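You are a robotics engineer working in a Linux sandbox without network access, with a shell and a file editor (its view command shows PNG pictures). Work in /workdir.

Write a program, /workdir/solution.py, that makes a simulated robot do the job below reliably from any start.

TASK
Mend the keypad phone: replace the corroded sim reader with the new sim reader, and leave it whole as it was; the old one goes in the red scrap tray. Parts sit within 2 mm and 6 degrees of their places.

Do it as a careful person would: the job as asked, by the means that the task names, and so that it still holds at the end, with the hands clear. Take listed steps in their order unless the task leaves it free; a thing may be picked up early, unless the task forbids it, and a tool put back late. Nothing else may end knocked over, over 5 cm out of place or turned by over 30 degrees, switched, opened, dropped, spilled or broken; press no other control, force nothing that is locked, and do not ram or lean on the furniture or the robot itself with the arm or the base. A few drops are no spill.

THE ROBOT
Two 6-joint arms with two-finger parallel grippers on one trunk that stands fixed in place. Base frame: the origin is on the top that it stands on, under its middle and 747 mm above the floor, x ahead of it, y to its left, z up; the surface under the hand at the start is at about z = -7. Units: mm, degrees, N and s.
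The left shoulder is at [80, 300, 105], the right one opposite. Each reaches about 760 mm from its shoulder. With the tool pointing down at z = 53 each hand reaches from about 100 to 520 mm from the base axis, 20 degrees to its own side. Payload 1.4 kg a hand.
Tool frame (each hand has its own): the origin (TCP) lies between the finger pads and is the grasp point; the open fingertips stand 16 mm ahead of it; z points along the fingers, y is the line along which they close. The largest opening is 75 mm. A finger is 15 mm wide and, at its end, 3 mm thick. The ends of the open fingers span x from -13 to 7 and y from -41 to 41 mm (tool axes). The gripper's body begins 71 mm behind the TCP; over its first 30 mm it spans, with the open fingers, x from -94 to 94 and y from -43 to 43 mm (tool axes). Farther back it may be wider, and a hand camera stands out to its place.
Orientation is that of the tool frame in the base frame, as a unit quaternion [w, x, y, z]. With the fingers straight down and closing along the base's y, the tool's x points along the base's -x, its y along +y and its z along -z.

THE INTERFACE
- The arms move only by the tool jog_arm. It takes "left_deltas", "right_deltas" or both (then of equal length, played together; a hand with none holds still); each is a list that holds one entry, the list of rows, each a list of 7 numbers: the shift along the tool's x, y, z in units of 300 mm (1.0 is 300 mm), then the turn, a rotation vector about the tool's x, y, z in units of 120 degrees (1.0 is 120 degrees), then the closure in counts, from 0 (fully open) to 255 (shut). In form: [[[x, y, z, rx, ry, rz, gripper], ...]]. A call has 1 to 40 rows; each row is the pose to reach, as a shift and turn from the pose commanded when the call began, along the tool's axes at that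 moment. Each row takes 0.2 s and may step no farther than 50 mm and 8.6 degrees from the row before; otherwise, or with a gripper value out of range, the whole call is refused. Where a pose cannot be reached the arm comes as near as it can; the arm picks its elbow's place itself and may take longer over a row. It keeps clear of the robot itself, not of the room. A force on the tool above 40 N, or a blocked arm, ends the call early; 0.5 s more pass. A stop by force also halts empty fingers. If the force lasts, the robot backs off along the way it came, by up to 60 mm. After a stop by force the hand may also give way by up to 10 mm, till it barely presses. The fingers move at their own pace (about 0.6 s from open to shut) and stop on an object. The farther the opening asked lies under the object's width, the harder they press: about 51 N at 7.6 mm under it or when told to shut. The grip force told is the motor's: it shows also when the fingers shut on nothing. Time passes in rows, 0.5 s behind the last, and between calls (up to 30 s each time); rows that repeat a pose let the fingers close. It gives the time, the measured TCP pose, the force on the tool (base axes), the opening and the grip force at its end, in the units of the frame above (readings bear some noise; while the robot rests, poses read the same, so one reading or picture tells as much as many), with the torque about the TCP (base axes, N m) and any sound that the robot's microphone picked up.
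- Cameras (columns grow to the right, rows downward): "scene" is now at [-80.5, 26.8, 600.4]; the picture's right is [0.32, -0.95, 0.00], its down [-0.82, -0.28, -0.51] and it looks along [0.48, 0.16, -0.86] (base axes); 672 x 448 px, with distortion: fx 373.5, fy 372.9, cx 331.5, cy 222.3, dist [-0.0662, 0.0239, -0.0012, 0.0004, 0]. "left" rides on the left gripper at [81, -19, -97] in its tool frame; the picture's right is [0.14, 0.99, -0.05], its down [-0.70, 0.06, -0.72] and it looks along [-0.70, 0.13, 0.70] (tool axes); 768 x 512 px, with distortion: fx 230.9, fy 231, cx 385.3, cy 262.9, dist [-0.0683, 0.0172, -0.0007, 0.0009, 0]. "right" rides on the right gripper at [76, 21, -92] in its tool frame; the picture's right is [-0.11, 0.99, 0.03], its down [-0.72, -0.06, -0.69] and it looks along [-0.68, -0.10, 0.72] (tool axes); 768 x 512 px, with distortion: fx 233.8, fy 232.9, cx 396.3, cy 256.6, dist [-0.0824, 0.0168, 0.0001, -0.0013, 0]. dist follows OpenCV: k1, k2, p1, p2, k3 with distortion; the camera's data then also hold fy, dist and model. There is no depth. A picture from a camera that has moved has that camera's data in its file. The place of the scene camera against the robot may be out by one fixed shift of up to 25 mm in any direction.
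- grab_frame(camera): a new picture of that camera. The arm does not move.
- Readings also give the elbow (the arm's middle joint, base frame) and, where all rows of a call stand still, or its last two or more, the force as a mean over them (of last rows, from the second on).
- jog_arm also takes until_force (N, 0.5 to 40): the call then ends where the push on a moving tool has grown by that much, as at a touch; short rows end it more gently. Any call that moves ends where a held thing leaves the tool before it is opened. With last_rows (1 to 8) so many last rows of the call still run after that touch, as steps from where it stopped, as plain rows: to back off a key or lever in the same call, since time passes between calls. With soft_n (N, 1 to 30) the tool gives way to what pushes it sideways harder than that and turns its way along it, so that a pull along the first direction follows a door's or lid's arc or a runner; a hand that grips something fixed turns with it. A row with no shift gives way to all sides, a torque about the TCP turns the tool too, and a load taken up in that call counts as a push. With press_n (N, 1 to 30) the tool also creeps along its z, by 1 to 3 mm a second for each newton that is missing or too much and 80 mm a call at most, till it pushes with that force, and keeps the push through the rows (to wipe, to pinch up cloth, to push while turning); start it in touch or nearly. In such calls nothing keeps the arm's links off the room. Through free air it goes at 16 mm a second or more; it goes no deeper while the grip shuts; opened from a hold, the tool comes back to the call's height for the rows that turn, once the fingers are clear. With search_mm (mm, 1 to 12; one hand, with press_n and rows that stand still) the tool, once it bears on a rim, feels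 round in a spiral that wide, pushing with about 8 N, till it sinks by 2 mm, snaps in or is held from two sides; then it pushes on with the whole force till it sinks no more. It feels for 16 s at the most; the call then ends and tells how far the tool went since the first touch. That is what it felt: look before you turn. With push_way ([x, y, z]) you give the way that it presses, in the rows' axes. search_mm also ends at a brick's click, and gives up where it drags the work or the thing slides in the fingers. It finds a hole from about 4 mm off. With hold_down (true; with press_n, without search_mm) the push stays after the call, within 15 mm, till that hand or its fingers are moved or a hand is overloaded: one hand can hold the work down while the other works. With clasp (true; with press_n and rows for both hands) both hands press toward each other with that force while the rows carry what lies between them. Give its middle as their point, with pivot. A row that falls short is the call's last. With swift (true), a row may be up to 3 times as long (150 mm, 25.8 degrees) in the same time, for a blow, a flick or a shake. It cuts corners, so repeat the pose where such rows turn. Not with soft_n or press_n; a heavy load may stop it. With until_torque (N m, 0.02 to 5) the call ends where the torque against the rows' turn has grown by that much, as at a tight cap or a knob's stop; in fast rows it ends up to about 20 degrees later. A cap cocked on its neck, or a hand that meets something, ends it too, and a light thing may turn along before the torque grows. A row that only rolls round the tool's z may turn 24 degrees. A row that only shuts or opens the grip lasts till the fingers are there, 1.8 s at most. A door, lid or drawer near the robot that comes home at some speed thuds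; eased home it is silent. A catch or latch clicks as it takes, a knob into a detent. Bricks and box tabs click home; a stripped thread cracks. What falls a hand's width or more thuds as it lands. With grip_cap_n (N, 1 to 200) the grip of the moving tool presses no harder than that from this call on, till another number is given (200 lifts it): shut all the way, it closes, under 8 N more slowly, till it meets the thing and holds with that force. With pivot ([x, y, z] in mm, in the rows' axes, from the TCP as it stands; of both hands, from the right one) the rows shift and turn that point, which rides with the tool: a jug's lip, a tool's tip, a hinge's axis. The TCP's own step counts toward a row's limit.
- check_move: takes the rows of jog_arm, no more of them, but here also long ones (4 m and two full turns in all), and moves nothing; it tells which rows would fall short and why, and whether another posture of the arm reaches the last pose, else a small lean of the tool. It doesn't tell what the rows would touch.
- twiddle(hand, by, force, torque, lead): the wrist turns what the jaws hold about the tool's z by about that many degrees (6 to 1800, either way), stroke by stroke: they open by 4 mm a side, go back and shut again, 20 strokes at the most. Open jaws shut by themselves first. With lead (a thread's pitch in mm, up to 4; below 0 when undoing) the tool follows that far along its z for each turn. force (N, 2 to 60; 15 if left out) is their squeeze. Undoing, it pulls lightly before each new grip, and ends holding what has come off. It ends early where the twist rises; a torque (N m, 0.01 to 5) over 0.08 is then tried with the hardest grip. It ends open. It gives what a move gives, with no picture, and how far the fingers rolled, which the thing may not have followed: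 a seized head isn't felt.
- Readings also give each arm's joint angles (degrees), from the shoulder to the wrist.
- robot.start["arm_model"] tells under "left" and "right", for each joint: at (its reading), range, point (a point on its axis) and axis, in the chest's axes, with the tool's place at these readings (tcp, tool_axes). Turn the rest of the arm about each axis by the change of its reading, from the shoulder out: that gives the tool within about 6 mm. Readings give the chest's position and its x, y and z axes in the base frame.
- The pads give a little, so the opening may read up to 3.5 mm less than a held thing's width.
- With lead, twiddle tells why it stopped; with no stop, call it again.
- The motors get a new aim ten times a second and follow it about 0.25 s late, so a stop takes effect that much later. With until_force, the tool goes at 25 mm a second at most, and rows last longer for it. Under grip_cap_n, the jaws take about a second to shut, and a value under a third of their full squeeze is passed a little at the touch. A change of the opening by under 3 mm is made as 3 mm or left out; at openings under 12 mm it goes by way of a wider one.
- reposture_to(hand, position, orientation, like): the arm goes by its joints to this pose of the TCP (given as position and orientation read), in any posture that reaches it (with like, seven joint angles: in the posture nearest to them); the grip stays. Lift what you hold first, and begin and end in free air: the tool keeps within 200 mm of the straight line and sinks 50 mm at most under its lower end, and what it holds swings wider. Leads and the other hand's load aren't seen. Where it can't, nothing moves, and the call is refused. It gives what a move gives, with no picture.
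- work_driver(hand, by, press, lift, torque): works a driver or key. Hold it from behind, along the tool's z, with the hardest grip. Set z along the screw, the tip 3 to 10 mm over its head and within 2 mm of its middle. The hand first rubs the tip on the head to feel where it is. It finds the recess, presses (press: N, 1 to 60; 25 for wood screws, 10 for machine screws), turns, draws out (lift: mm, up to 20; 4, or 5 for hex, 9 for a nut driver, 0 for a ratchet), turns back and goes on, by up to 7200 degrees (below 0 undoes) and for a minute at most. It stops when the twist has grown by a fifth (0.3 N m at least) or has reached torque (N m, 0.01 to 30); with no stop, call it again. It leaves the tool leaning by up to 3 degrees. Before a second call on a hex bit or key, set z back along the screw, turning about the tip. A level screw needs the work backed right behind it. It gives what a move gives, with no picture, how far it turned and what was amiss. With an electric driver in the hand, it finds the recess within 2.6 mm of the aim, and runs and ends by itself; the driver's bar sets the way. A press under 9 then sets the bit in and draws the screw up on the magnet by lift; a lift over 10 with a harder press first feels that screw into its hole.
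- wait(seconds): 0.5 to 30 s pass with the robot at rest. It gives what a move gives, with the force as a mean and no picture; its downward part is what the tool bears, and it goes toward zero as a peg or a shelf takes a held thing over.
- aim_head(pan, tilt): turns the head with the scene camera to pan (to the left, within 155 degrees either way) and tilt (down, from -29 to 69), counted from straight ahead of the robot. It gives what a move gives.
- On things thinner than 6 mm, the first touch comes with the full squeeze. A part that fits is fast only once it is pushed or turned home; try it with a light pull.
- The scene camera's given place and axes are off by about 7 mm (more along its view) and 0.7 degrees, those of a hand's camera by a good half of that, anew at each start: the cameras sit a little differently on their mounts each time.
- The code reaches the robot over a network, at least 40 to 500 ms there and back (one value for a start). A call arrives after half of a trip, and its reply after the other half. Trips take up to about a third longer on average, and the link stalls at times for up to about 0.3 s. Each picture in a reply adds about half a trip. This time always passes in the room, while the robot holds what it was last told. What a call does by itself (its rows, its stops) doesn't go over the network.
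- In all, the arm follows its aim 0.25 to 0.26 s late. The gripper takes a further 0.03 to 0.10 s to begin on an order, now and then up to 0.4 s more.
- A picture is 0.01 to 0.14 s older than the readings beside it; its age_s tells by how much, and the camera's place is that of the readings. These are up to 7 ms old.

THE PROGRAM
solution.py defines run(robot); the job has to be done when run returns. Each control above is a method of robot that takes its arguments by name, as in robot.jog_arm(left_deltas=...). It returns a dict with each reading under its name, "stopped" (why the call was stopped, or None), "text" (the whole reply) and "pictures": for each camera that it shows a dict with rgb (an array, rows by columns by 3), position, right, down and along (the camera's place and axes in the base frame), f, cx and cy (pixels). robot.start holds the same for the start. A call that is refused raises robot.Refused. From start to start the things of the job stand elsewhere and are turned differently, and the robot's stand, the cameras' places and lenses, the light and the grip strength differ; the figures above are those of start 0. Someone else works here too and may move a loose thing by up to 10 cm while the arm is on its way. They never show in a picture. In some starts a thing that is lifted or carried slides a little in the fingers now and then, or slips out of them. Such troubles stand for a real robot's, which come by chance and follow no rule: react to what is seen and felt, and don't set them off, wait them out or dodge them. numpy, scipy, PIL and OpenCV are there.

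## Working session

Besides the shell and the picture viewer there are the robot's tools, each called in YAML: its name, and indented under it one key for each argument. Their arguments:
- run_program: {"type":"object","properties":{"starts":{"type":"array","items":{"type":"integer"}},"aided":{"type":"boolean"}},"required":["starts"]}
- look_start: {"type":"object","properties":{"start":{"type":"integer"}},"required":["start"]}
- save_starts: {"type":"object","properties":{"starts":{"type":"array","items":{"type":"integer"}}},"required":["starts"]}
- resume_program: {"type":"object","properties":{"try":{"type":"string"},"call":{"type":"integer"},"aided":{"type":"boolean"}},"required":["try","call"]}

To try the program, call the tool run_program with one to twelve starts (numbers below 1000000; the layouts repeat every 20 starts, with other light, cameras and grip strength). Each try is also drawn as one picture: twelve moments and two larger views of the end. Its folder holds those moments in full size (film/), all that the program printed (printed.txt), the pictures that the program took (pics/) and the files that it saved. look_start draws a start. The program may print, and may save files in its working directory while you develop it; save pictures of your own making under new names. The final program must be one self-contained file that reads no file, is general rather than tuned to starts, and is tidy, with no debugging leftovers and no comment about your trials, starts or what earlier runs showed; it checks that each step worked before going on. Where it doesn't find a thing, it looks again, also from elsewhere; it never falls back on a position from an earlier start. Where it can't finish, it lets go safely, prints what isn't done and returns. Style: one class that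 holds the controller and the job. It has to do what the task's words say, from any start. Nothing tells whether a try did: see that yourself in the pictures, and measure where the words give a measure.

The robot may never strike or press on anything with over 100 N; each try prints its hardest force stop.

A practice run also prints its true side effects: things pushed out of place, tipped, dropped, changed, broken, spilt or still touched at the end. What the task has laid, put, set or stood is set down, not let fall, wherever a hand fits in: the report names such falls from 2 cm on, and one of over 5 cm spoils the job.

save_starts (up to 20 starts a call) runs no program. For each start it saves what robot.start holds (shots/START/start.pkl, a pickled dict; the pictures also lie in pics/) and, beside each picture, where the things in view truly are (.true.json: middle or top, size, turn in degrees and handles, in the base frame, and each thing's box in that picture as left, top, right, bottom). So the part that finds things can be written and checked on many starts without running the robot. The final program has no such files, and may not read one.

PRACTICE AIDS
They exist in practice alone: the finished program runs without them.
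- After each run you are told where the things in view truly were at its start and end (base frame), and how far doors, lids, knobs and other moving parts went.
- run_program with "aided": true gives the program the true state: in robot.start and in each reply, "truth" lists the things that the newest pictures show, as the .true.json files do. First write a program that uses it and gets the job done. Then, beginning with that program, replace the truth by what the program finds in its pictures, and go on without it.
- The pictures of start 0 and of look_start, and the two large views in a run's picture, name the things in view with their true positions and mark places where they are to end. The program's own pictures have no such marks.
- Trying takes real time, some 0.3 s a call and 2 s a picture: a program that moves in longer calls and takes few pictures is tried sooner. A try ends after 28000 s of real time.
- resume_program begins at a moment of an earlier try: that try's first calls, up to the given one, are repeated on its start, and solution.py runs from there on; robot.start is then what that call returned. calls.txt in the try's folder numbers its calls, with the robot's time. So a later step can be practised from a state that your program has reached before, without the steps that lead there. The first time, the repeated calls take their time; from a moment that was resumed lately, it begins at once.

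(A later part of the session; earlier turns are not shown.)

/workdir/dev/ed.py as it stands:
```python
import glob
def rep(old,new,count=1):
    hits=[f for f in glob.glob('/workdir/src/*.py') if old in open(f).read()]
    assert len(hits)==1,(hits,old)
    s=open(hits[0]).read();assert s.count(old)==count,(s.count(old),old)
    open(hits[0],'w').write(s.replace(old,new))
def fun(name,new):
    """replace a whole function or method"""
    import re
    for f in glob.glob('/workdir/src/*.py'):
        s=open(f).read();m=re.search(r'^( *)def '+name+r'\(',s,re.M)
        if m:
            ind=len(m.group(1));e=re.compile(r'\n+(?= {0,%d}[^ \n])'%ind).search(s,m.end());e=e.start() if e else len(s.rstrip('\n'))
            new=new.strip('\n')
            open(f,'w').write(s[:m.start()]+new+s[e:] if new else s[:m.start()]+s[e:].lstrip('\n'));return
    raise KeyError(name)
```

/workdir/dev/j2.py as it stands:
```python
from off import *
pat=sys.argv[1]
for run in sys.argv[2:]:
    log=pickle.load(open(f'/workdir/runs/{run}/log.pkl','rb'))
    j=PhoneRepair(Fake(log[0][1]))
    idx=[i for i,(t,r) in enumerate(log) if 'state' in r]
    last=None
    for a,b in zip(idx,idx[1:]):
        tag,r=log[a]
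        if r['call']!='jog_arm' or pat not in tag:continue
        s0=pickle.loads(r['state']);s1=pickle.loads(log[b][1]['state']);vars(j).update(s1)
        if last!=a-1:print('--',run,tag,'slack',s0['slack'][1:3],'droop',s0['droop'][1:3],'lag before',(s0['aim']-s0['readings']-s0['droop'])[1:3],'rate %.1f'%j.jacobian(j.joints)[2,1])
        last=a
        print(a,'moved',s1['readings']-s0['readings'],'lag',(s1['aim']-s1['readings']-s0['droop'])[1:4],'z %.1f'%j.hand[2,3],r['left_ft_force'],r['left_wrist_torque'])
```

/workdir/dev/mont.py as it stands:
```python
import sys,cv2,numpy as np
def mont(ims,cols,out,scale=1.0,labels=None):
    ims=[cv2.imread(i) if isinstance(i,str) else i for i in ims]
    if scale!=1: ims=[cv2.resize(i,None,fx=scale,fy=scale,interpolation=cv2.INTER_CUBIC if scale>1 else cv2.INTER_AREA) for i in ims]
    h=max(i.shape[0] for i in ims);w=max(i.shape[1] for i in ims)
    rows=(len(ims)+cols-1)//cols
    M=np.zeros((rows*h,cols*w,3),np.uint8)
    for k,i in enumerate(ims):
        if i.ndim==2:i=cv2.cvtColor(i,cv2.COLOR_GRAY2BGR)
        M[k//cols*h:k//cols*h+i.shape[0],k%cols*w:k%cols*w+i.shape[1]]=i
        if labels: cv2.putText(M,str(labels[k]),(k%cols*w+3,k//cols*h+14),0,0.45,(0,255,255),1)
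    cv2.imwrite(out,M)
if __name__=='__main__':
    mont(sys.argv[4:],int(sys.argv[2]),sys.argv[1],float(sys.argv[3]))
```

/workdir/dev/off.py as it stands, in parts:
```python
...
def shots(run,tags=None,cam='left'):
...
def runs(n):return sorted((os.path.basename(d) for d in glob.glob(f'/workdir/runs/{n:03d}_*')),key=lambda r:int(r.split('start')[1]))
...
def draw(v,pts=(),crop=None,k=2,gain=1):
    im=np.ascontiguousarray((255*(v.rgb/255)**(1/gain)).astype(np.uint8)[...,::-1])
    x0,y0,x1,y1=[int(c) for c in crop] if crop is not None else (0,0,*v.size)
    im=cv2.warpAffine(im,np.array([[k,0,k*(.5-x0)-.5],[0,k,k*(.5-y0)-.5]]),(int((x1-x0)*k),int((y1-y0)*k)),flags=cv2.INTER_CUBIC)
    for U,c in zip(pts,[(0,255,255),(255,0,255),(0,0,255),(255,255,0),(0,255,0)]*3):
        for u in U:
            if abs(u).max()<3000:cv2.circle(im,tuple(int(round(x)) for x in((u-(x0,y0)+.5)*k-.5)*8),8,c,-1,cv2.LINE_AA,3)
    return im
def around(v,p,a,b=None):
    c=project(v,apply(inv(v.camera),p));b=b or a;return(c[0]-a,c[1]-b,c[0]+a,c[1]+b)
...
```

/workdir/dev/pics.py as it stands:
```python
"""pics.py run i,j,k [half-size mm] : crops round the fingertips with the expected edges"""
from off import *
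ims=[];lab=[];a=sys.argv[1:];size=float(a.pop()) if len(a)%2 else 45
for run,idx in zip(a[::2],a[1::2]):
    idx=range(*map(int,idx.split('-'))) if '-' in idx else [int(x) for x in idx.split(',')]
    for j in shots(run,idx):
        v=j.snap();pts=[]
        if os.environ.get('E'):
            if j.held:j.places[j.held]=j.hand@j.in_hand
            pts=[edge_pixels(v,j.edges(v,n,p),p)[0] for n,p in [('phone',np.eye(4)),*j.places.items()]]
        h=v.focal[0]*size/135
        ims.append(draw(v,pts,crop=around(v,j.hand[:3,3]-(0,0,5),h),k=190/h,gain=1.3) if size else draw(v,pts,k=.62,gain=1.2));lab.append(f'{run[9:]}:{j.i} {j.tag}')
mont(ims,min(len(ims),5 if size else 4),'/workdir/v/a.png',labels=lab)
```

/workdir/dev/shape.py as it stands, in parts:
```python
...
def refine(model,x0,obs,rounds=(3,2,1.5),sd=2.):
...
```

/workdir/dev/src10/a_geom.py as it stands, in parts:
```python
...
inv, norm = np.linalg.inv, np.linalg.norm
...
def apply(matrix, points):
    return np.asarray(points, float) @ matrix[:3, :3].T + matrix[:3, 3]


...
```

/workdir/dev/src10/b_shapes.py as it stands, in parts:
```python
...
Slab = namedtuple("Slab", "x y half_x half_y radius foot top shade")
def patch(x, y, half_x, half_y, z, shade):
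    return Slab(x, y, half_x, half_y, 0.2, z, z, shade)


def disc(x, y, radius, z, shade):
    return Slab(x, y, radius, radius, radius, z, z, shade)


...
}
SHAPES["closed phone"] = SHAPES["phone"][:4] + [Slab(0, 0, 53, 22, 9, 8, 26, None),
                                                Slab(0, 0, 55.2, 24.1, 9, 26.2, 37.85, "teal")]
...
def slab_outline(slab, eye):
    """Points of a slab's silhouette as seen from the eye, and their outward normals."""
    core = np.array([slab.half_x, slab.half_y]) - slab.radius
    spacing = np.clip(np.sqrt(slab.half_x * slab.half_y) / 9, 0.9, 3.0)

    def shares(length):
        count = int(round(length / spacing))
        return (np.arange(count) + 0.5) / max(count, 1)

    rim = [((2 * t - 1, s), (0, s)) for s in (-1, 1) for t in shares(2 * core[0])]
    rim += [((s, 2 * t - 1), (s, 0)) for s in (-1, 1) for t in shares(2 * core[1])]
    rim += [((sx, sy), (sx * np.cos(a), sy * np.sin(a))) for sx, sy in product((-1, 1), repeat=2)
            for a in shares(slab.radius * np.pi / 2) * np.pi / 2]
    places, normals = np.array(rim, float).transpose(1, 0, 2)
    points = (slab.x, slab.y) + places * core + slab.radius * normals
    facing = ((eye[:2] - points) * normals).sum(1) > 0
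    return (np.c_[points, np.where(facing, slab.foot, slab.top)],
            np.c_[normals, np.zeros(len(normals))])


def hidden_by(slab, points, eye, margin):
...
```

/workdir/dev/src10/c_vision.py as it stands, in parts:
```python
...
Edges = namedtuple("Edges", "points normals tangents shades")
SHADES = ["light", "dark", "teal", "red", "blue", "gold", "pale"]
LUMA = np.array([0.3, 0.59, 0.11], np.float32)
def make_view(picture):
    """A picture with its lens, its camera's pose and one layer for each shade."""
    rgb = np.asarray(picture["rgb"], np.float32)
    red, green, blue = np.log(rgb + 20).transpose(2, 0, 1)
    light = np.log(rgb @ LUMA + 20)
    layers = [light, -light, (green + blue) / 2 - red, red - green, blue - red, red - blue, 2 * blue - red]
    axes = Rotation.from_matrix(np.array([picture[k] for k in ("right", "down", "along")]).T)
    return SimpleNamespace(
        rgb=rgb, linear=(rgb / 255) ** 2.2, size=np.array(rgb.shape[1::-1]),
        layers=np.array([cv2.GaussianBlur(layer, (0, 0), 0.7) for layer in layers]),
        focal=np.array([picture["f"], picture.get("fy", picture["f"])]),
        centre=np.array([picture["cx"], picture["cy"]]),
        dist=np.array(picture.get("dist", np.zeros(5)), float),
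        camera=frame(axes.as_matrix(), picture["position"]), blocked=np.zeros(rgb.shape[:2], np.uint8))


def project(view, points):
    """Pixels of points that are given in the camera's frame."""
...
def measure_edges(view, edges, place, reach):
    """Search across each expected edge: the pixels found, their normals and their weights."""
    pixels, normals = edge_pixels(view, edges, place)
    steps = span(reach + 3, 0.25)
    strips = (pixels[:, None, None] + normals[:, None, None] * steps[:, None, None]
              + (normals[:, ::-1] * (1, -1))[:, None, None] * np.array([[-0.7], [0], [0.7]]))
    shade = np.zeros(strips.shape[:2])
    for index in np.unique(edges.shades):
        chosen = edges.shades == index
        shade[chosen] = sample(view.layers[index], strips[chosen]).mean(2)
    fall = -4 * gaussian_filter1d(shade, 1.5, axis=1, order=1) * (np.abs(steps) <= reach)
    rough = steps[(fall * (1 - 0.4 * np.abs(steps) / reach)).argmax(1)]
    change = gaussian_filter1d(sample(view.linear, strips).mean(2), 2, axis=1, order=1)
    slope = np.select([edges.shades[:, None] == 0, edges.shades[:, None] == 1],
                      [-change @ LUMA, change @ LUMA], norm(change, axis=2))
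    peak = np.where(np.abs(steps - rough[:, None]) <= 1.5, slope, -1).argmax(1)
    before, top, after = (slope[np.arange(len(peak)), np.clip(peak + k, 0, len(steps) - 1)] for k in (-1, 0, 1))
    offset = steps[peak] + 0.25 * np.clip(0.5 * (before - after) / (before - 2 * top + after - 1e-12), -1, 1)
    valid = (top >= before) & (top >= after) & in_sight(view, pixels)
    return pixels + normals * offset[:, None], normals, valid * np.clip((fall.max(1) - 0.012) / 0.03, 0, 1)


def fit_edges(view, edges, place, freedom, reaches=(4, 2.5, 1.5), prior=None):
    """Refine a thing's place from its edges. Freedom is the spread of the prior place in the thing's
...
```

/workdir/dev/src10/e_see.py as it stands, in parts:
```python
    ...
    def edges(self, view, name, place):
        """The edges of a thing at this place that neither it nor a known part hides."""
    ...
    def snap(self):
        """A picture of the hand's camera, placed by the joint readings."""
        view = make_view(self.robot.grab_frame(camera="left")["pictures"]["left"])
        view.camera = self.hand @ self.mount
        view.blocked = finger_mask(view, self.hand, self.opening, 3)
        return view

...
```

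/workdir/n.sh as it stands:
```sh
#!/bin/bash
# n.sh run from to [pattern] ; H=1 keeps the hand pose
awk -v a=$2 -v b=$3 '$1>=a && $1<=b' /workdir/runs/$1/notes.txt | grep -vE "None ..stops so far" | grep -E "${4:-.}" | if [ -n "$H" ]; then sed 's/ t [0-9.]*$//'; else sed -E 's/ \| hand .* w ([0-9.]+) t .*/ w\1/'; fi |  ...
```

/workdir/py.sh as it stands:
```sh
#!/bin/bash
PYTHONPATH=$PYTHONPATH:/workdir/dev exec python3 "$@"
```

View /workdir/v/a.png

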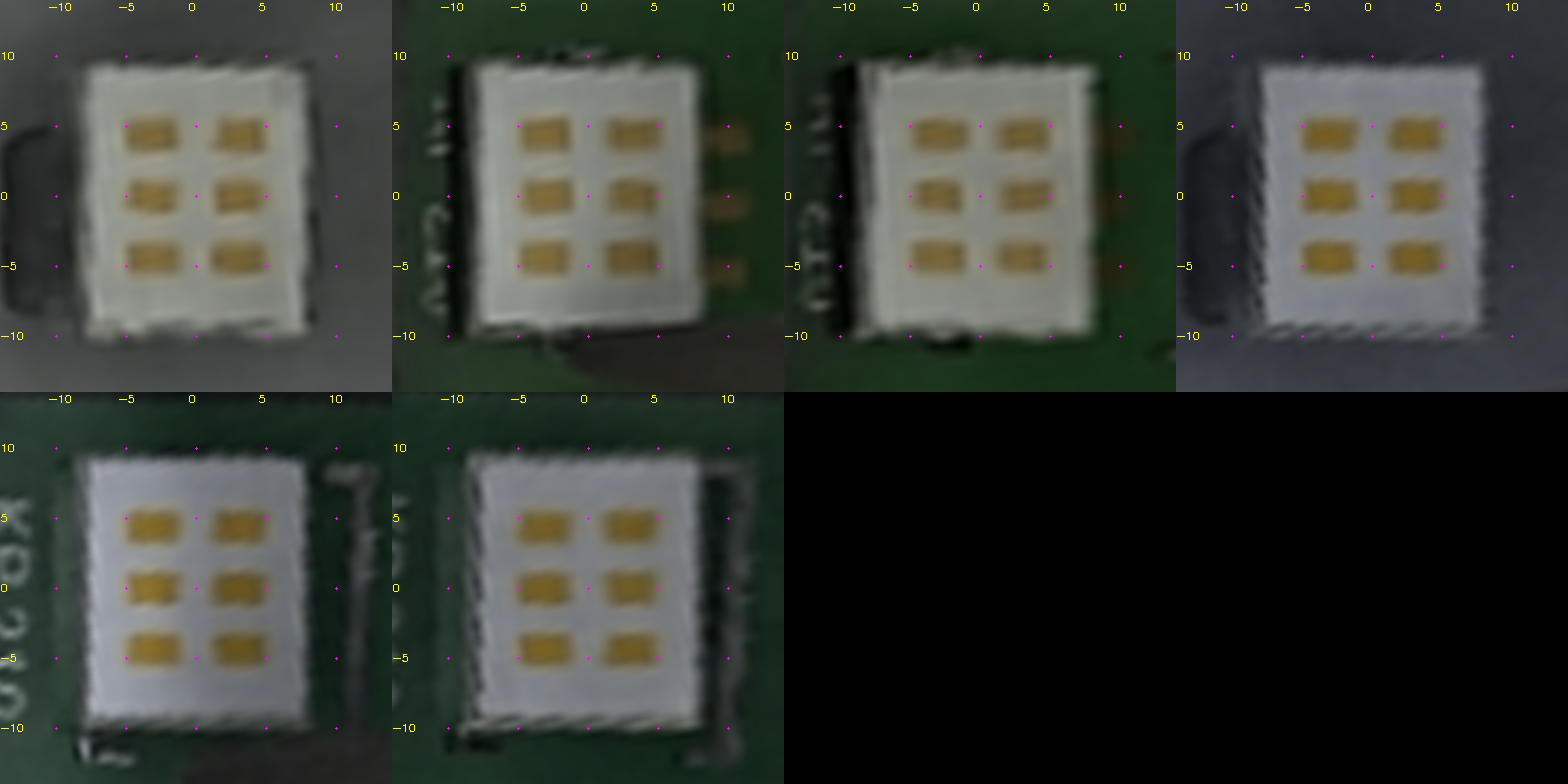

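```bash
cd /workdir && ./n.sh 010_start9 500 575 'held|phone|servo|entry|sunk' | cut -c1-100; ./n.sh 010_start0 474 560 | cut -c1-100; ./py.sh dev/j2.py fit/servo 010_start9 | awk '$1>=508 && $1<=545' | cut -c1-130
```

```text
500 servo [0.23 -0.49 -0.22 0.39 -0.38 -0.09] w58.00
502 held 0.87 [0.91 0.11 5.42 0.24 1.55 0.25] w46.30
504 held 0.87 [0.86 0.09 5.51 0.15 1.54 0.27] w46.30
507 held 0.95 [-1.22 -0.23 6.59 -0.00 0.68 -0.07] w46.30
507 phone 0.92 [-2.11 -0.55 -0.56 -0.10 0.09 -0.31] w46.30
514 held 0.91 [-1.30 -0.24 6.73 -0.09 0.73 0.00] w46.30
514 phone 0.93 [1.06 1.02 0.06 -0.22 -0.20 0.21] w46.30
521 held 0.92 [-1.33 -0.22 6.74 -0.07 0.71 0.01] w46.30
521 phone 0.92 [0.41 -0.65 0.10 -0.08 -0.01 -0.11] w46.30
528 held 0.84 [-3.43 -0.50 7.91 -0.28 -0.10 -0.31] w46.30
528 phone 0.93 [-0.14 -0.14 -0.08 -0.04 0.13 -0.08] w46.30
531 held 0.87 [-5.54 -0.62 8.69 -0.86 -1.18 -0.66] w46.30
531 phone 0.93 [-0.32 0.34 0.31 -0.09 -0.11 0.12] w46.30
531 servo [-2.37 0.24 1.28 -1.01 -1.71 -0.34] w46.30
538 held 0.86 [-2.63 -0.34 7.28 -0.56 -0.13 -0.30] w46.30
538 phone 0.92 [-1.49 -0.56 -0.13 0.05 0.31 -0.20] w46.30
545 held 0.88 [-4.48 -0.53 8.25 -0.94 -0.87 -0.50] w46.30
545 phone 0.91 [-0.19 -0.33 0.20 0.04 -0.07 -0.04] w46.30
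552 held 0.84 [-4.54 -0.50 8.20 -1.07 -0.99 -0.62] w46.30
552 phone 0.88 [-0.43 0.27 0.06 0.13 0.15 0.09] w46.30
559 held 0.88 [-4.48 -0.52 8.22 -0.97 -0.90 -0.53] w46.30
559 phone 0.93 [-1.08 -0.78 0.04 -0.05 -0.04 -0.23] w46.30
559 servo [-1.18 -0.05 0.39 0.48 -0.89 -0.38] w46.30
559 entry cover [-1.18 -0.38 5.31 0.24 -1.02 -0.39] w46.30
562 held 0.89 [-1.32 -0.19 6.65 -0.24 0.47 -0.07] w46.30
562 phone 0.92 [-0.14 -0.21 0.27 -0.01 0.16 0.02] w46.30
562 sunk cover [0.41 -0.38 1.43 1.26 0.70 -0.06] w46.30
570 held 0.75 [-1.27 -0.18 7.41 -1.79 -0.05 -0.15] w46.30
570 phone 0.74 [0.96 0.25 0.75 0.08 0.01 0.17] w46.30
573 phone 0.89 [0.96 0.90 -1.18 -0.29 -0.28 0.06] w60.30
482 servo [-0.09 0.19 -0.43 0.02 -0.02 0.38] w58.50
483 grip cover 46.80 7 w47.00
484 held 0.95 [-1.34 -0.01 6.79 -0.35 1.55 -0.21] w47.00
486 held 0.90 [-1.26 0.01 6.70 -0.15 1.43 -0.16] w47.00
489 held 0.88 [-1.31 -0.04 6.79 -0.02 1.48 -0.27] w47.00
489 phone 0.95 [0.53 1.06 -0.20 -0.08 0.07 0.05] w47.00
496 held 0.88 [-1.33 -0.03 6.87 -0.12 1.50 -0.21] w47.00
496 phone 0.95 [-0.12 -0.07 -0.34 -0.10 0.13 0.13] w47.00
496 servo [0.16 -0.30 0.68 -0.51 0.20 0.24] w47.00
503 held 0.92 [-1.34 -0.01 6.75 -0.09 1.22 -0.19] w47.00
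503 phone 0.96 [-0.39 -0.17 0.49 0.18 -0.18 -0.11] w47.00
510 held 0.91 [-1.33 -0.02 6.72 -0.08 1.18 -0.19] w47.00
510 phone 0.95 [-0.03 0.08 -0.18 0.09 0.19 0.09] w47.00
512 held 0.95 [-1.31 -0.00 6.65 -0.04 1.16 -0.20] w47.00
512 phone 0.95 [0.01 0.01 0.19 -0.03 -0.02 0.01] w47.00
512 servo [-0.00 0.21 -0.06 -0.06 -0.20 0.27] w47.00
512 entry cover [0.29 -0.10 4.93 -0.31 -0.49 0.26] w47.00
516 held 0.82 [-1.41 -0.07 6.94 -0.04 1.28 -0.20] w47.00
516 phone 0.95 [0.04 -0.18 0.20 -0.02 -0.15 -0.02] w47.00
516 sunk cover [-0.69 0.54 0.09 0.35 0.25 0.25] w47.00
517 press 10 w47.00
518 press 16 w47.00
519 press 22 w47.00
520 press 28 w47.00
521 press 34 w47.00
522 press 38 w47.00
524 held 0.87 [-1.11 -0.03 6.92 -0.12 2.14 -0.15] w47.00
524 phone 0.56 [0.22 -0.73 0.92 -0.23 -0.04 0.02] w47.00
524 pressed cover False [-0.38 0.60 -0.45 0.27 1.15 0.33] w47.00
527 phone 0.66 [-0.13 0.62 -1.03 0.11 0.07 -0.05] w61.00
527 see cover 0.95 0.95 [-0.73 0.64 36.01 0.36 1.52 0.20] [-0.35 0.04 -0.29 0.09 0.37 -0.13] w61.00
531 press 10 w4.20
532 press 16 w3.90
533 press 22 w3.90
534 press 28 w3.90
535 press 34 w3.90
536 press 38 w3.90
537 on top False w3.90
540 phone 0.57 [-0.25 -0.27 -0.03 0.13 -0.16 -0.19] w61.30
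540 see cover 0.89 0.89 [-0.67 0.59 35.94 0.53 1.35 0.19] [0.06 -0.05 -0.07 0.17 -0.17 -0.00] w61.30
508 moved [-1.1   0.92 -0.09 -1.01 -0.7  -0.1 ] lag [ 0.36  0.09 -0.07] z 45.2 [-1.1, 1.3, 0.2] [-0.05, -0.03, 0.02]
509 moved [ 0.05 -0.03  0.06 -0.03 -0.13  0.01] lag [ 0.47 -0.06  0.03] z 45.2 [0.7, -1.2, 1.1] [0.03, -0.04, 0.02]
510 moved [ 0.18  0.06  0.21 -0.03 -0.39 -0.3 ] lag [ 0.41 -0.21  0.03] z 44.5 [2.9, -1.9, 1.0] [0.04, 0.03, -0.02]
511 moved [-0.01  0.01  0.4  -0.31  0.41  0.5 ] lag [ 0.29 -0.4   0.2 ] z 42.5 [-1.4, 1.4, -0.1] [-0.07, -0.06, 0.0]
512 moved [-0.03 -0.01  0.03 -0.06 -0.08 -0.01] lag [ 0.01 -0.03 -0.07] z 42.4 [1.4, -0.4, 0.7] [-0.01, -0.04, 0.02]
513 moved [-0.03  0.   -0.02  0.17  0.07  0.51] lag [-0.    0.02 -0.17] z 42.4 [0.3, 1.4, 0.3] [0.0, -0.04, 0.01]
515 moved [-0.    1.62 -1.98  1.68 -0.66 -1.02] lag [-0.43  0.13 -0.39] z 39.8 [0.6, 0.1, 1.1] [0.02, 0.0, 0.01]
516 moved [ 0.04  0.04 -0.02 -0.36  0.08  0.01] lag [-0.47  0.02 -0.08] z 39.5 [-0.2, 1.3, -0.5] [-0.03, -0.01, 0.0]
517 moved [-0.04 -0.03  0.02 -0.02  0.08  0.41] lag [-0.43 -0.02  0.02] z 39.5 [0.3, -0.7, -0.7] [0.03, -0.02, -0.01]
518 moved [-0.01 -0.06  0.02 -0.04  0.05 -0.92] lag [-0.37 -0.02  0.04] z 39.5 [1.7, -2.9, 0.3] [0.01, -0.05, -0.06]
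519 moved [ 0.06 -0.06  0.08 -0.05 -0.32  0.71] lag [-0.31 -0.08  0.05] z 39.9 [3.9, -4.0, 1.0] [0.02, 0.01, -0.07]
520 moved [ 0.03 -0.64 -0.02 -0.    0.28 -0.3 ] lag [0.3  0.02 0.  ] z 44.3 [3.7, -3.2, 1.2] [0.0, 0.03, -0.01]
522 moved [-0.06  0.02 -0.02  0.27 -0.17  0.4 ] lag [0.39 0.02 0.08] z 44.5 [1.9, -2.2, 0.8] [0.02, 0.0, 0.02]
523 moved [-0.06  0.41 -0.29  0.6  -0.02 -0.4 ] lag [-0.02  0.29 -0.54] z 43.2 [-4.9, 5.4, -2.1] [-0.01, -0.05, 0.02]
524 moved [ 0.07 -0.06  0.04 -0.31  0.01 -0.02] lag [ 0.19 -0.04 -0.19] z 43.1 [-3.0, 3.5, -1.2] [-0.04, -0.02, 0.03]
525 moved [ 0.01 -0.06  0.1  -0.53  0.    0.  ] lag [ 0.25 -0.1   0.34] z 43.0 [2.7, -3.0, 1.9] [0.0, 0.02, 0.0]
526 moved [-0.04 -0.01  0.3   0.01 -0.02  0.  ] lag [ 0.21 -0.3   0.44] z 41.8 [2.4, -2.8, 0.0] [0.02, -0.02, 0.01]
527 moved [ 0.05  0.02  0.02  0.01  0.02 -0.3 ] lag [-0.02 -0.02 -0.01] z 41.7 [1.2, -2.0, 0.5] [0.0, -0.03, -0.04]
529 moved [ 0.01 -0.02  0.02 -0.08  0.79  1.41] lag [ 0.02 -0.02  0.08] z 41.1 [2.2, -1.3, 0.4] [0.01, 0.01, -0.01]
530 moved [ 0.03  0.    0.01  0.01 -0.01 -0.7 ] lag [-0.   -0.01 -0.01] z 41.0 [1.3, -1.4, 0.4] [0.02, -0.01, 0.0]
532 moved [-0.72  2.45 -1.67  1.3  -1.59 -0.3 ] lag [ 0.16 -0.41  0.01] z 32.4 [-3.4, 1.9, -0.4] [-0.03, -0.04, 0.02]
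533 moved [ 0.   -0.05 -0.04 -0.01  0.19  0.4 ] lag [-0.17  0.04 -0.51] z 32.5 [-3.0, 1.6, 0.0] [-0.03, -0.04, -0.02]
534 moved [ 0.07 -0.05  0.08 -0.09  0.01 -0.2 ] lag [-0.1  -0.08 -0.38] z 32.6 [2.0, -2.0, 0.3] [-0.01, 0.01, -0.04]
535 moved [-0.03 -0.05  0.07 -0.06  0.02 -0.01] lag [-0.05 -0.07 -0.32] z 32.6 [2.3, -2.2, 1.0] [0.04, 0.06, -0.01]
536 moved [ 0.1   0.01 -0.02 -0.02  0.25  0.01] lag [-0.01  0.02 -0.35] z 32.4 [1.9, -2.5, 0.0] [-0.01, 0.04, -0.02]
537 moved [ 0.    0.01  0.03 -0.07  0.   -0.  ] lag [-0.01 -0.03 -0.28] z 32.3 [3.3, -3.4, 2.0] [-0.01, 0.03, 0.02]
539 moved [ 0.67 -0.12  0.08 -0.11  1.31  0.2 ] lag [-0.3  -0.08  0.  ] z 31.7 [3.2, -4.8, 1.2] [-0.02, 0.02, -0.04]
540 moved [-0.06  0.01  0.   -0.    0.03  0.2 ] lag [-0.36 -0.    0.  ] z 31.6 [3.5, -4.2, 1.4] [-0.03, 0.05, 0.05]
541 moved [-0.04  0.06 -0.1   0.14 -0.03  0.2 ] lag [-0.42  0.1  -0.14] z 31.7 [-1.1, 0.3, -0.1] [-0.06, -0.03, 0.01]
542 moved [ 0.06 -0.34  0.08 -0.07  0.42 -0.29] lag [-0.07 -0.08  0.07] z 33.4 [2.3, -3.3, 0.8] [0.01, 0.0, -0.01]
543 moved [ 0.05 -0.01  0.01 -0.08 -0.02 -0.  ] lag [ 0.01 -0.01  0.08] z 33.4 [2.3, -2.4, 0.2] [0.07, 0.0, -0.01]
544 moved [ 0.06  0.01  0.   -0.01  0.02 -0.  ] lag [-0.01 -0.    0.01] z 33.4 [1.2, -1.8, -0.6] [0.03, -0.03, 0.01]
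```

```bash
cd /workdir && ./n.sh 010_start0 320 462 | grep -vE '^[0-9]+ (phone |press )' | cut -c1-130; ls runs/010_start0; E=1 ./py.sh dev/pics.py 010_start0 484,489,512,516,540 010_start9 507,521,528,531,559 75
```

```text
326 servo [0.03 -0.52 -0.26 -0.53 -0.04 0.02] w43.70
327 grip battery 31.65 3.50 w31.40
328 held 0.91 [-0.29 -0.59 5.80 0.75 1.46 0.05] w31.40
330 held 0.78 [0.12 -0.35 5.38 1.63 0.85 0.67] w31.40
333 held 0.88 [-0.22 -0.53 5.57 1.54 1.64 0.31] w31.40
340 held 0.92 [0.26 -0.25 5.35 1.49 0.63 0.75] w31.40
347 held 0.88 [0.31 -0.33 5.27 1.18 0.66 0.50] w31.40
354 held 0.88 [0.32 -0.34 5.26 1.16 0.65 0.46] w31.40
354 servo [-0.11 0.05 -0.73 -0.87 -0.32 -0.23] w31.40
354 entry battery [0.19 -0.21 4.28 -1.14 -0.61 -0.24] w31.40
356 held 0.88 [0.32 -0.36 5.25 1.05 0.70 0.39] w31.40
356 sunk battery [0.10 -0.14 3.81 -1.20 -0.49 -0.33] w31.40
364 held 0.96 [0.36 -0.23 5.31 1.50 1.37 0.66] w31.40
364 pressed battery False [-0.52 0.26 1.47 -0.69 0.33 0.05] w31.40
372 held 0.88 [0.44 -0.25 5.21 1.56 1.38 0.62] w31.40
379 held 0.75 [0.60 -0.46 5.01 0.98 1.44 -0.06] w31.40
386 held 0.90 [0.40 -0.20 5.24 1.71 1.48 0.79] w31.40
390 held 0.82 [0.48 -0.24 5.13 1.81 1.48 0.67] w31.40
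390 servo [0.58 -0.34 -0.62 -0.05 -0.47 -0.19] w31.40
390 entry battery [0.87 -0.68 4.38 -0.32 -0.76 -0.19] w31.40
392 held 0.91 [0.43 -0.25 5.20 1.68 1.67 0.65] w31.40
392 sunk battery [-0.46 0.23 2.34 -0.08 -0.04 -0.22] w31.40
400 held 0.95 [0.45 -0.23 5.33 1.60 1.78 0.81] w31.40
400 pressed battery False [-0.43 0.19 1.43 -0.18 0.12 0.09] w31.40
405 held 0.88 [0.49 -0.24 5.26 1.55 1.72 0.71] w31.40
411 held 0.88 [0.52 -0.36 5.22 1.15 1.75 0.30] w31.40
418 held 0.85 [0.53 -0.37 5.19 1.21 1.79 0.25] w31.40
418 servo [0.19 -0.03 -0.22 -0.64 -0.13 -0.26] w31.40
418 entry battery [0.51 -0.32 4.78 -0.91 -0.42 -0.26] w31.40
420 held 0.92 [0.37 -0.38 5.40 1.40 1.94 0.41] w31.40
420 sunk battery [-0.12 0.07 2.98 -0.40 -0.04 -0.11] w31.40
428 held 0.95 [0.51 -0.23 5.30 1.65 2.01 0.70] w31.40
428 pressed battery False [-0.44 0.26 1.40 -0.14 0.20 0.28] w31.40
432 see battery 0.96 0.96 [-15.93 -0.34 39.37 0.21 -2.63 0.30] [-3.25 0.64 -2.71 1.15 -2.17 0.06] w45.40
447 ! fit/press None ['heard: snap']
450 on top False w4.80
451 ! fit/rise/glide None ['heard: pop']
453 see battery 0.96 0.96 [-13.61 -0.05 37.66 0.64 0.31 0.83] [2.32 0.28 -1.71 0.40 2.94 0.55] w45.60
457 see cover 0.89 0.89 [-125.00 -96.49 8.47 0.16 1.59 0.44] [5.06 -0.38 -0.78 0.14 0.98 0.30] w60.80
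calls.txt
film
film.png
log.pkl
notes.txt
pics
printed.txt
solution.py
```

View /workdir/v/a.png

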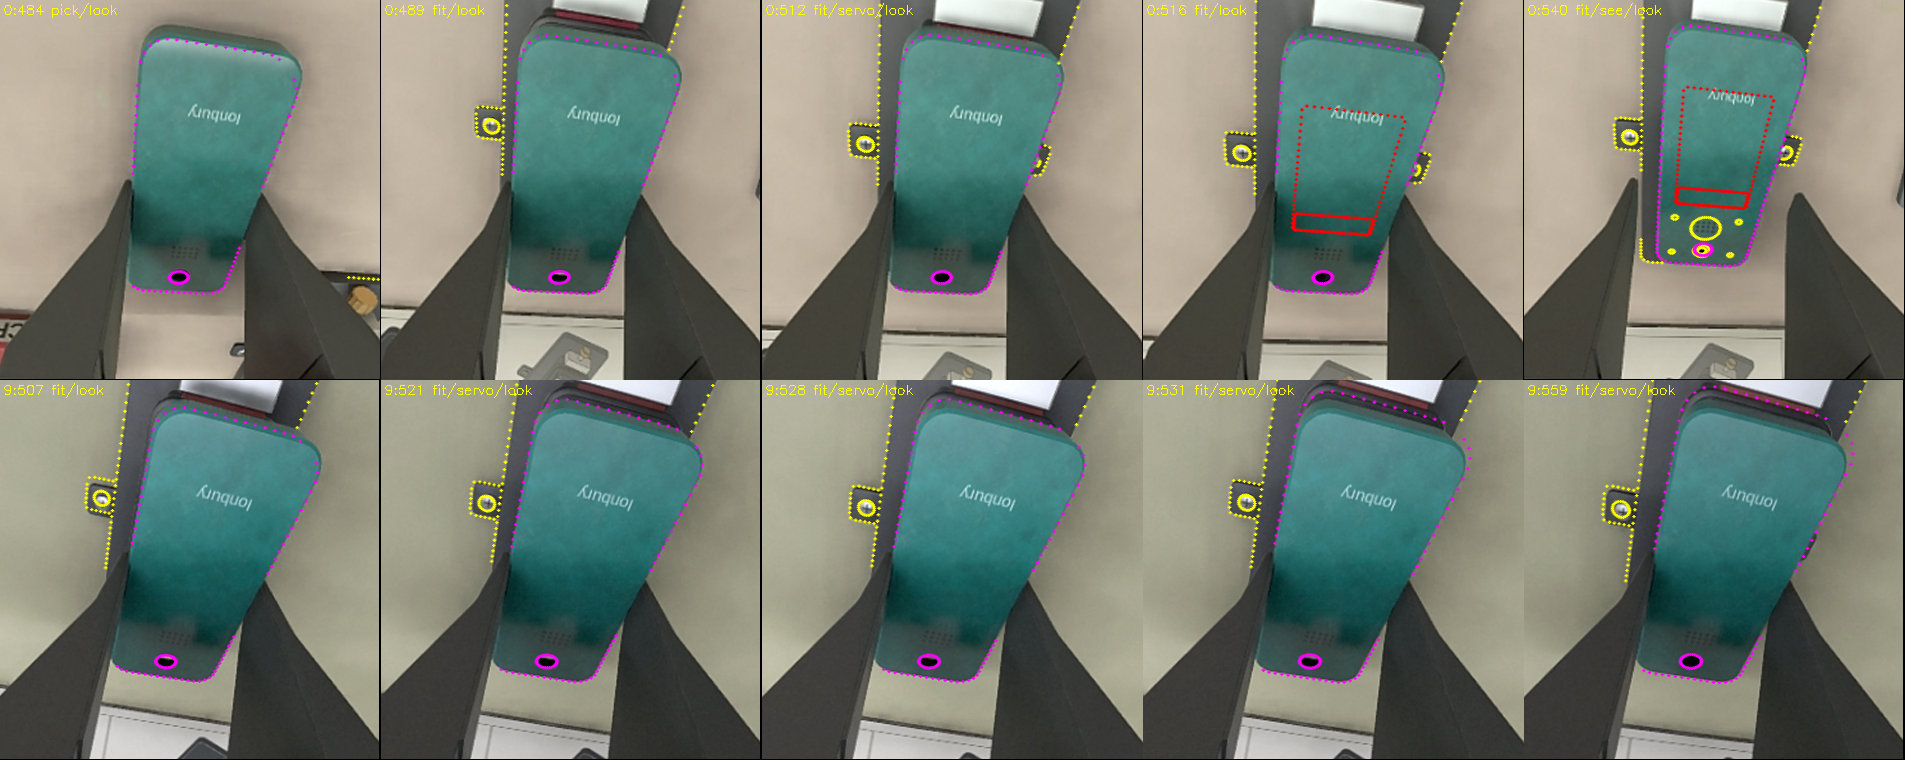

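```bash
cd /workdir && cat > dev/t2.py <<'EOF'
from off import *
ims=[]
for run in runs(10):
    J=shots(run)
    a=[j for j in J if j.held=='cover' and j.tag=='pick/look'][0]
    b=[j for j in J if j.held=='battery' and j.tag=='pick/look']
    for j,c in ((a,(-52,0,30)),(b[0],(-25,0,36)),(b[-1],apply(b[-1].hand,(-12,0,3)))):
        v=j.snap();h=v.focal[0]*36/115
        ims.append(draw(v,crop=around(v,c,h,h*.75),k=235/h,gain=1.3))
mont([ims[k+3*r] for k in range(3) for r in range(4)],4,'/workdir/v/a.png')
EOF
./py.sh dev/t2.py
```

```text
(no output)
```

View /workdir/v/a.png

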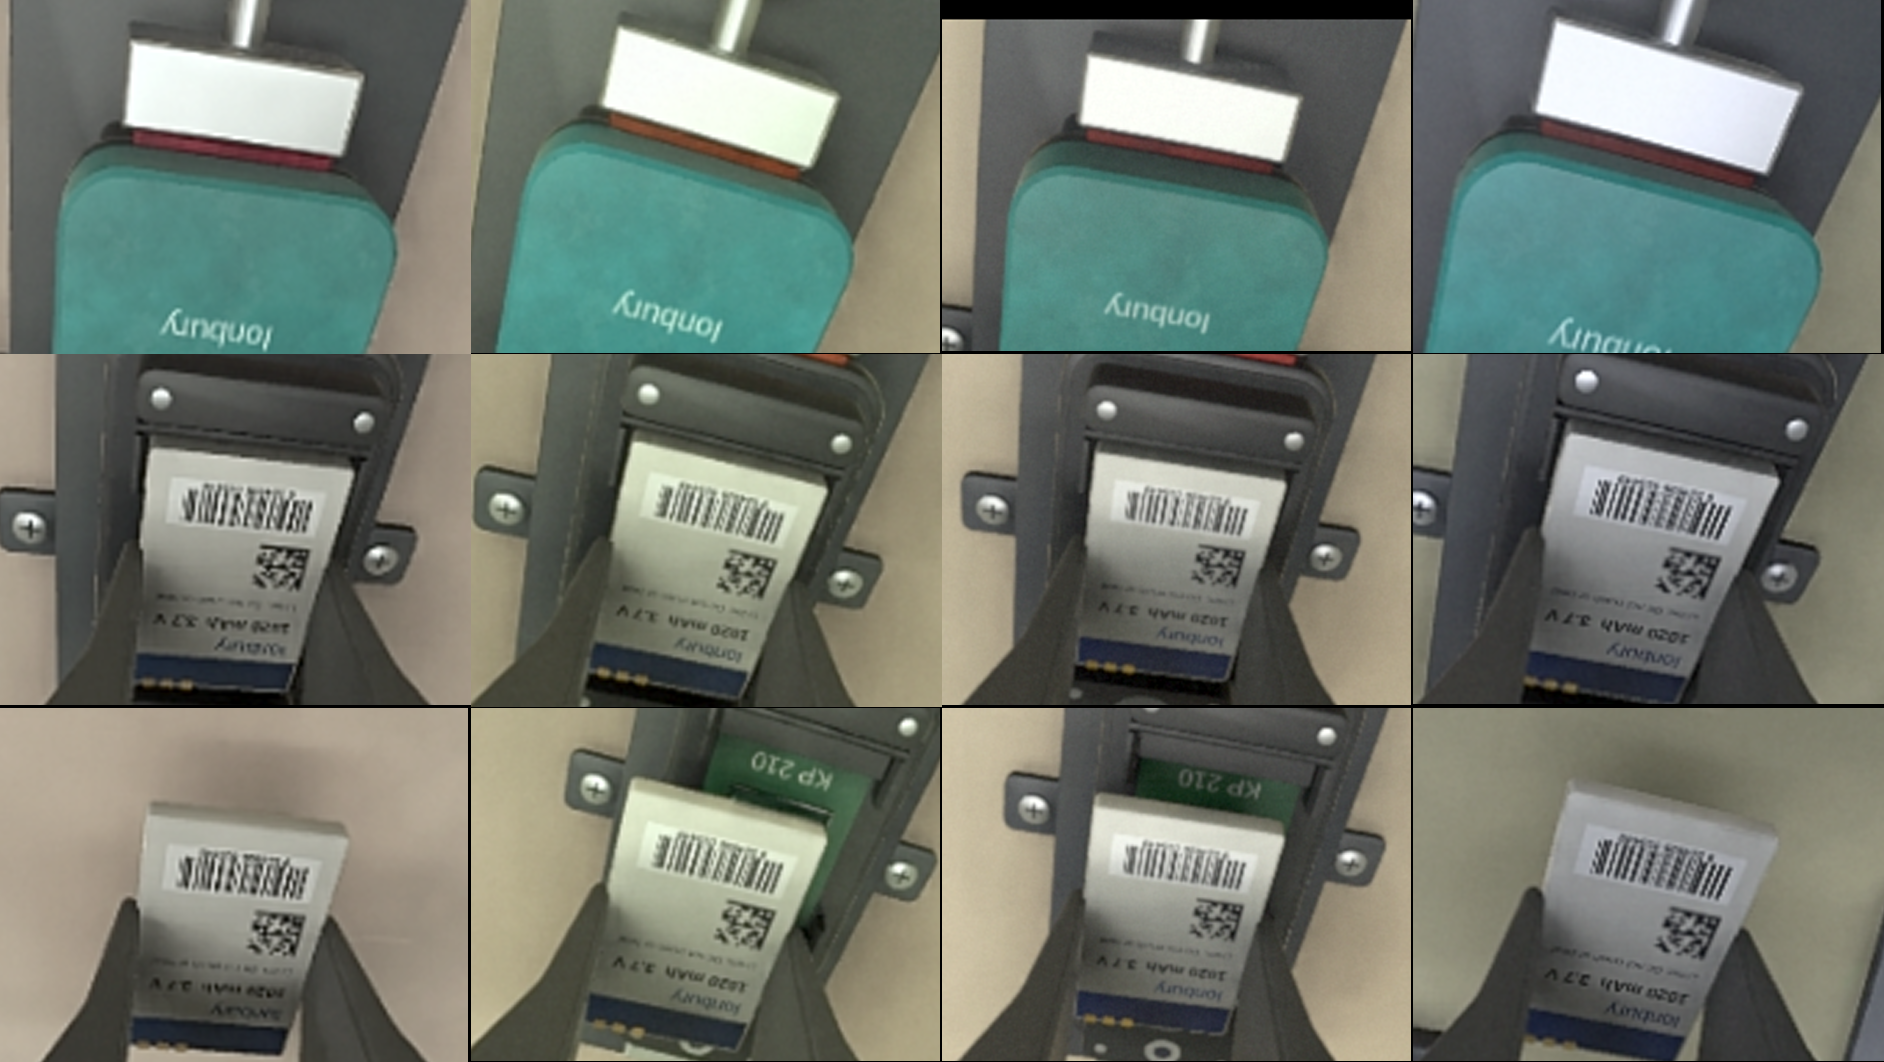

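```bash
cd /workdir && cat > /tmp/e.py <<'EOF'
from ed import *
rep('''    facing = ((eye[:2] - points) * normals).sum(1) > 0
    return (np.c_[points, np.where(facing, slab.foot, slab.top)],
            np.c_[normals, np.zeros(len(normals))])
''','''    facing = ((eye[:2] - points) * normals).sum(1)
    shown = (facing > 0.12 * eye[2]) | (slab.shade != "brow")
    return (np.c_[points, np.where(facing > 0, slab.foot, slab.top)][shown],
            np.c_[normals, np.zeros(len(normals))][shown])
''')
rep('''SHADES = ["light", "dark", "teal", "red", "blue", "gold", "pale"]''','''SHADES = ["light", "brow", "dark", "teal", "red", "blue", "gold", "pale"]''')
rep('''layers = [light, -light,''','''layers = [light, light, -light,''')
rep('''[edges.shades[:, None] == 0, edges.shades[:, None] == 1]''','''[edges.shades[:, None] < 2, edges.shades[:, None] == 2]''')
EOF
./py.sh /tmp/e.py; cat > dev/t3.py <<'EOF'
from shape import *
def model(x):
    base=[Slab(0,0,85.1,x.py,6,0,x.pz,'dark'),Slab(0,0,7.9,x.ty,2,0,1.8,'dark'),Slab(0,0,66,16,1,8,x.jz-1,None),Slab(-74,0,11,6,1,10,23,None),Slab(0,0,54,23,9,8,26,None),
      patch(x.jx,0,x.jhx,x.jhy,x.jz,'light'),*(disc(0,y,3.6,3.6,'light') for y in (-x.sy,x.sy))]
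    return {'closed':base+[Slab(x.cx,0,x.hx,x.hy,x.r,x.foot,x.top,'teal'),Slab(x.cx,0,x.hx-x.ins,x.hy-x.ins,x.r-x.ins,x.bz,x.bz,'brow'),disc(x.lx,0,x.lr,x.lz,'red')]}
x0=dict(py=33.8,pz=7.7,ty=47.5,sy=39.8,jx=-63.5,jhx=5.8,jhy=15.5,jz=25,cx=0,hx=55.2,hy=24.1,r=9,foot=26.2,top=37.85,ins=1.3,bz=38.3,lx=43.3,lr=4.6,lz=37.85)
obs=[]
for run in runs(10):
    J=shots(run);last=[j for j in J if j.tag.startswith('pick')][0]
    for j in J:
        if j.held:break
        for k in ('base','offsets','scale','mount'):setattr(j,k,getattr(last,k))
        j.places={};v=j.snap();p,sh=fit_edges(v,j.edges(v,'closed phone',np.eye(4)),np.eye(4),(5,5,5,2,2,2));obs.append((j,v,'closed',p))
x,P=refine(model,x0,obs,rounds=(4,2.5,1.5))
ims=[]
for o,p in list(zip(obs,P))[::5]:
    v=o[1];m=inv(v.camera)@p;eye=inv(m)[:3,3]
    pts=[project(v,apply(m,slab_outline(s,eye)[0])) for s in model(SimpleNamespace(**x))['closed'] if s.shade]
    c=project(v,apply(m,(-50,0,30)));h=v.focal[0]*36/norm(eye-(-50,0,30))
    ims.append(draw(v,pts,crop=(c[0]-h,c[1]-h*.7,c[0]+h,c[1]+h*.7),k=220/h))
mont(ims,4,'/workdir/v/a.png')
for run in runs(10):refine(model,x,[o for o in obs if o[0].run_name==run],rounds=(1.5,))
EOF
./py.sh dev/t3.py | sed -E 's/±[0-9.]+//g; s/closed//g'
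```

```text
py=33.79 pz=7.65 ty=47.47 sy=39.80 jx=-63.00 jhx=5.53 jhy=15.76 jz=24.93 cx=-0.26 hx=55.37 hy=24.11 r=9.28 foot=26.19 top=37.92 ins=1.28 bz=38.88 lx=42.93 lr=4.30 lz=38.43
0:0.94/0.18 1:0.96/0.26 5:0.65/0.17 6:0.96/0.29 7:1.00/0.23 8:0.84/0.27 9:0.68/0.28 10:0.41/0.39
py=33.84 pz=7.56 ty=47.46 sy=39.85 jx=-62.91 jhx=5.51 jhy=15.81 jz=24.79 cx=-0.17 hx=55.41 hy=24.17 r=9.41 foot=26.06 top=37.81 ins=1.20 bz=39.06 lx=42.77 lr=3.96 lz=38.28
0:0.96/0.16 1:0.99/0.25 5:0.61/0.17 6:0.98/0.26 7:1.00/0.17 8:0.88/0.25 9:0.60/0.22 10:0.54/0.44
py=33.77 pz=7.69 ty=47.44 sy=39.83 jx=-63.12 jhx=5.71 jhy=15.84 jz=24.82 cx=-0.20 hx=55.37 hy=24.12 r=9.25 foot=25.97 top=37.86 ins=1.24 bz=38.87 lx=42.70 lr=4.17 lz=38.75
0:0.96/0.17 1:0.98/0.23 5:0.63/0.17 6:0.98/0.29 7:0.99/0.18 8:0.85/0.24 9:0.62/0.31 10:0.47/0.39
py=33.83 pz=7.60 ty=47.50 sy=39.79 jx=-63.14 jhx=5.73 jhy=15.74 jz=24.92 cx=-0.34 hx=55.51 hy=24.13 r=9.11 foot=26.64 top=37.86 ins=1.37 bz=39.43 lx=42.92 lr=4.31 lz=38.50
0:0.91/0.21 1:0.92/0.27 5:0.66/0.20 6:0.91/0.35 7:0.98/0.29 8:0.83/0.31 9:0.56/0.29 10:0.41/0.40
py=33.77 pz=7.61 ty=47.44 sy=39.75 jx=-62.98 jhx=5.53 jhy=15.74 jz=24.87 cx=-0.30 hx=55.32 hy=24.07 r=9.27 foot=26.30 top=37.92 ins=1.43 bz=38.22 lx=42.56 lr=3.71 lz=37.89
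0:0.94/0.15 1:0.95/0.25 5:0.70/0.15 6:0.93/0.28 7:0.99/0.22 8:0.83/0.25 9:0.70/0.33 10:0.50/0.44
```

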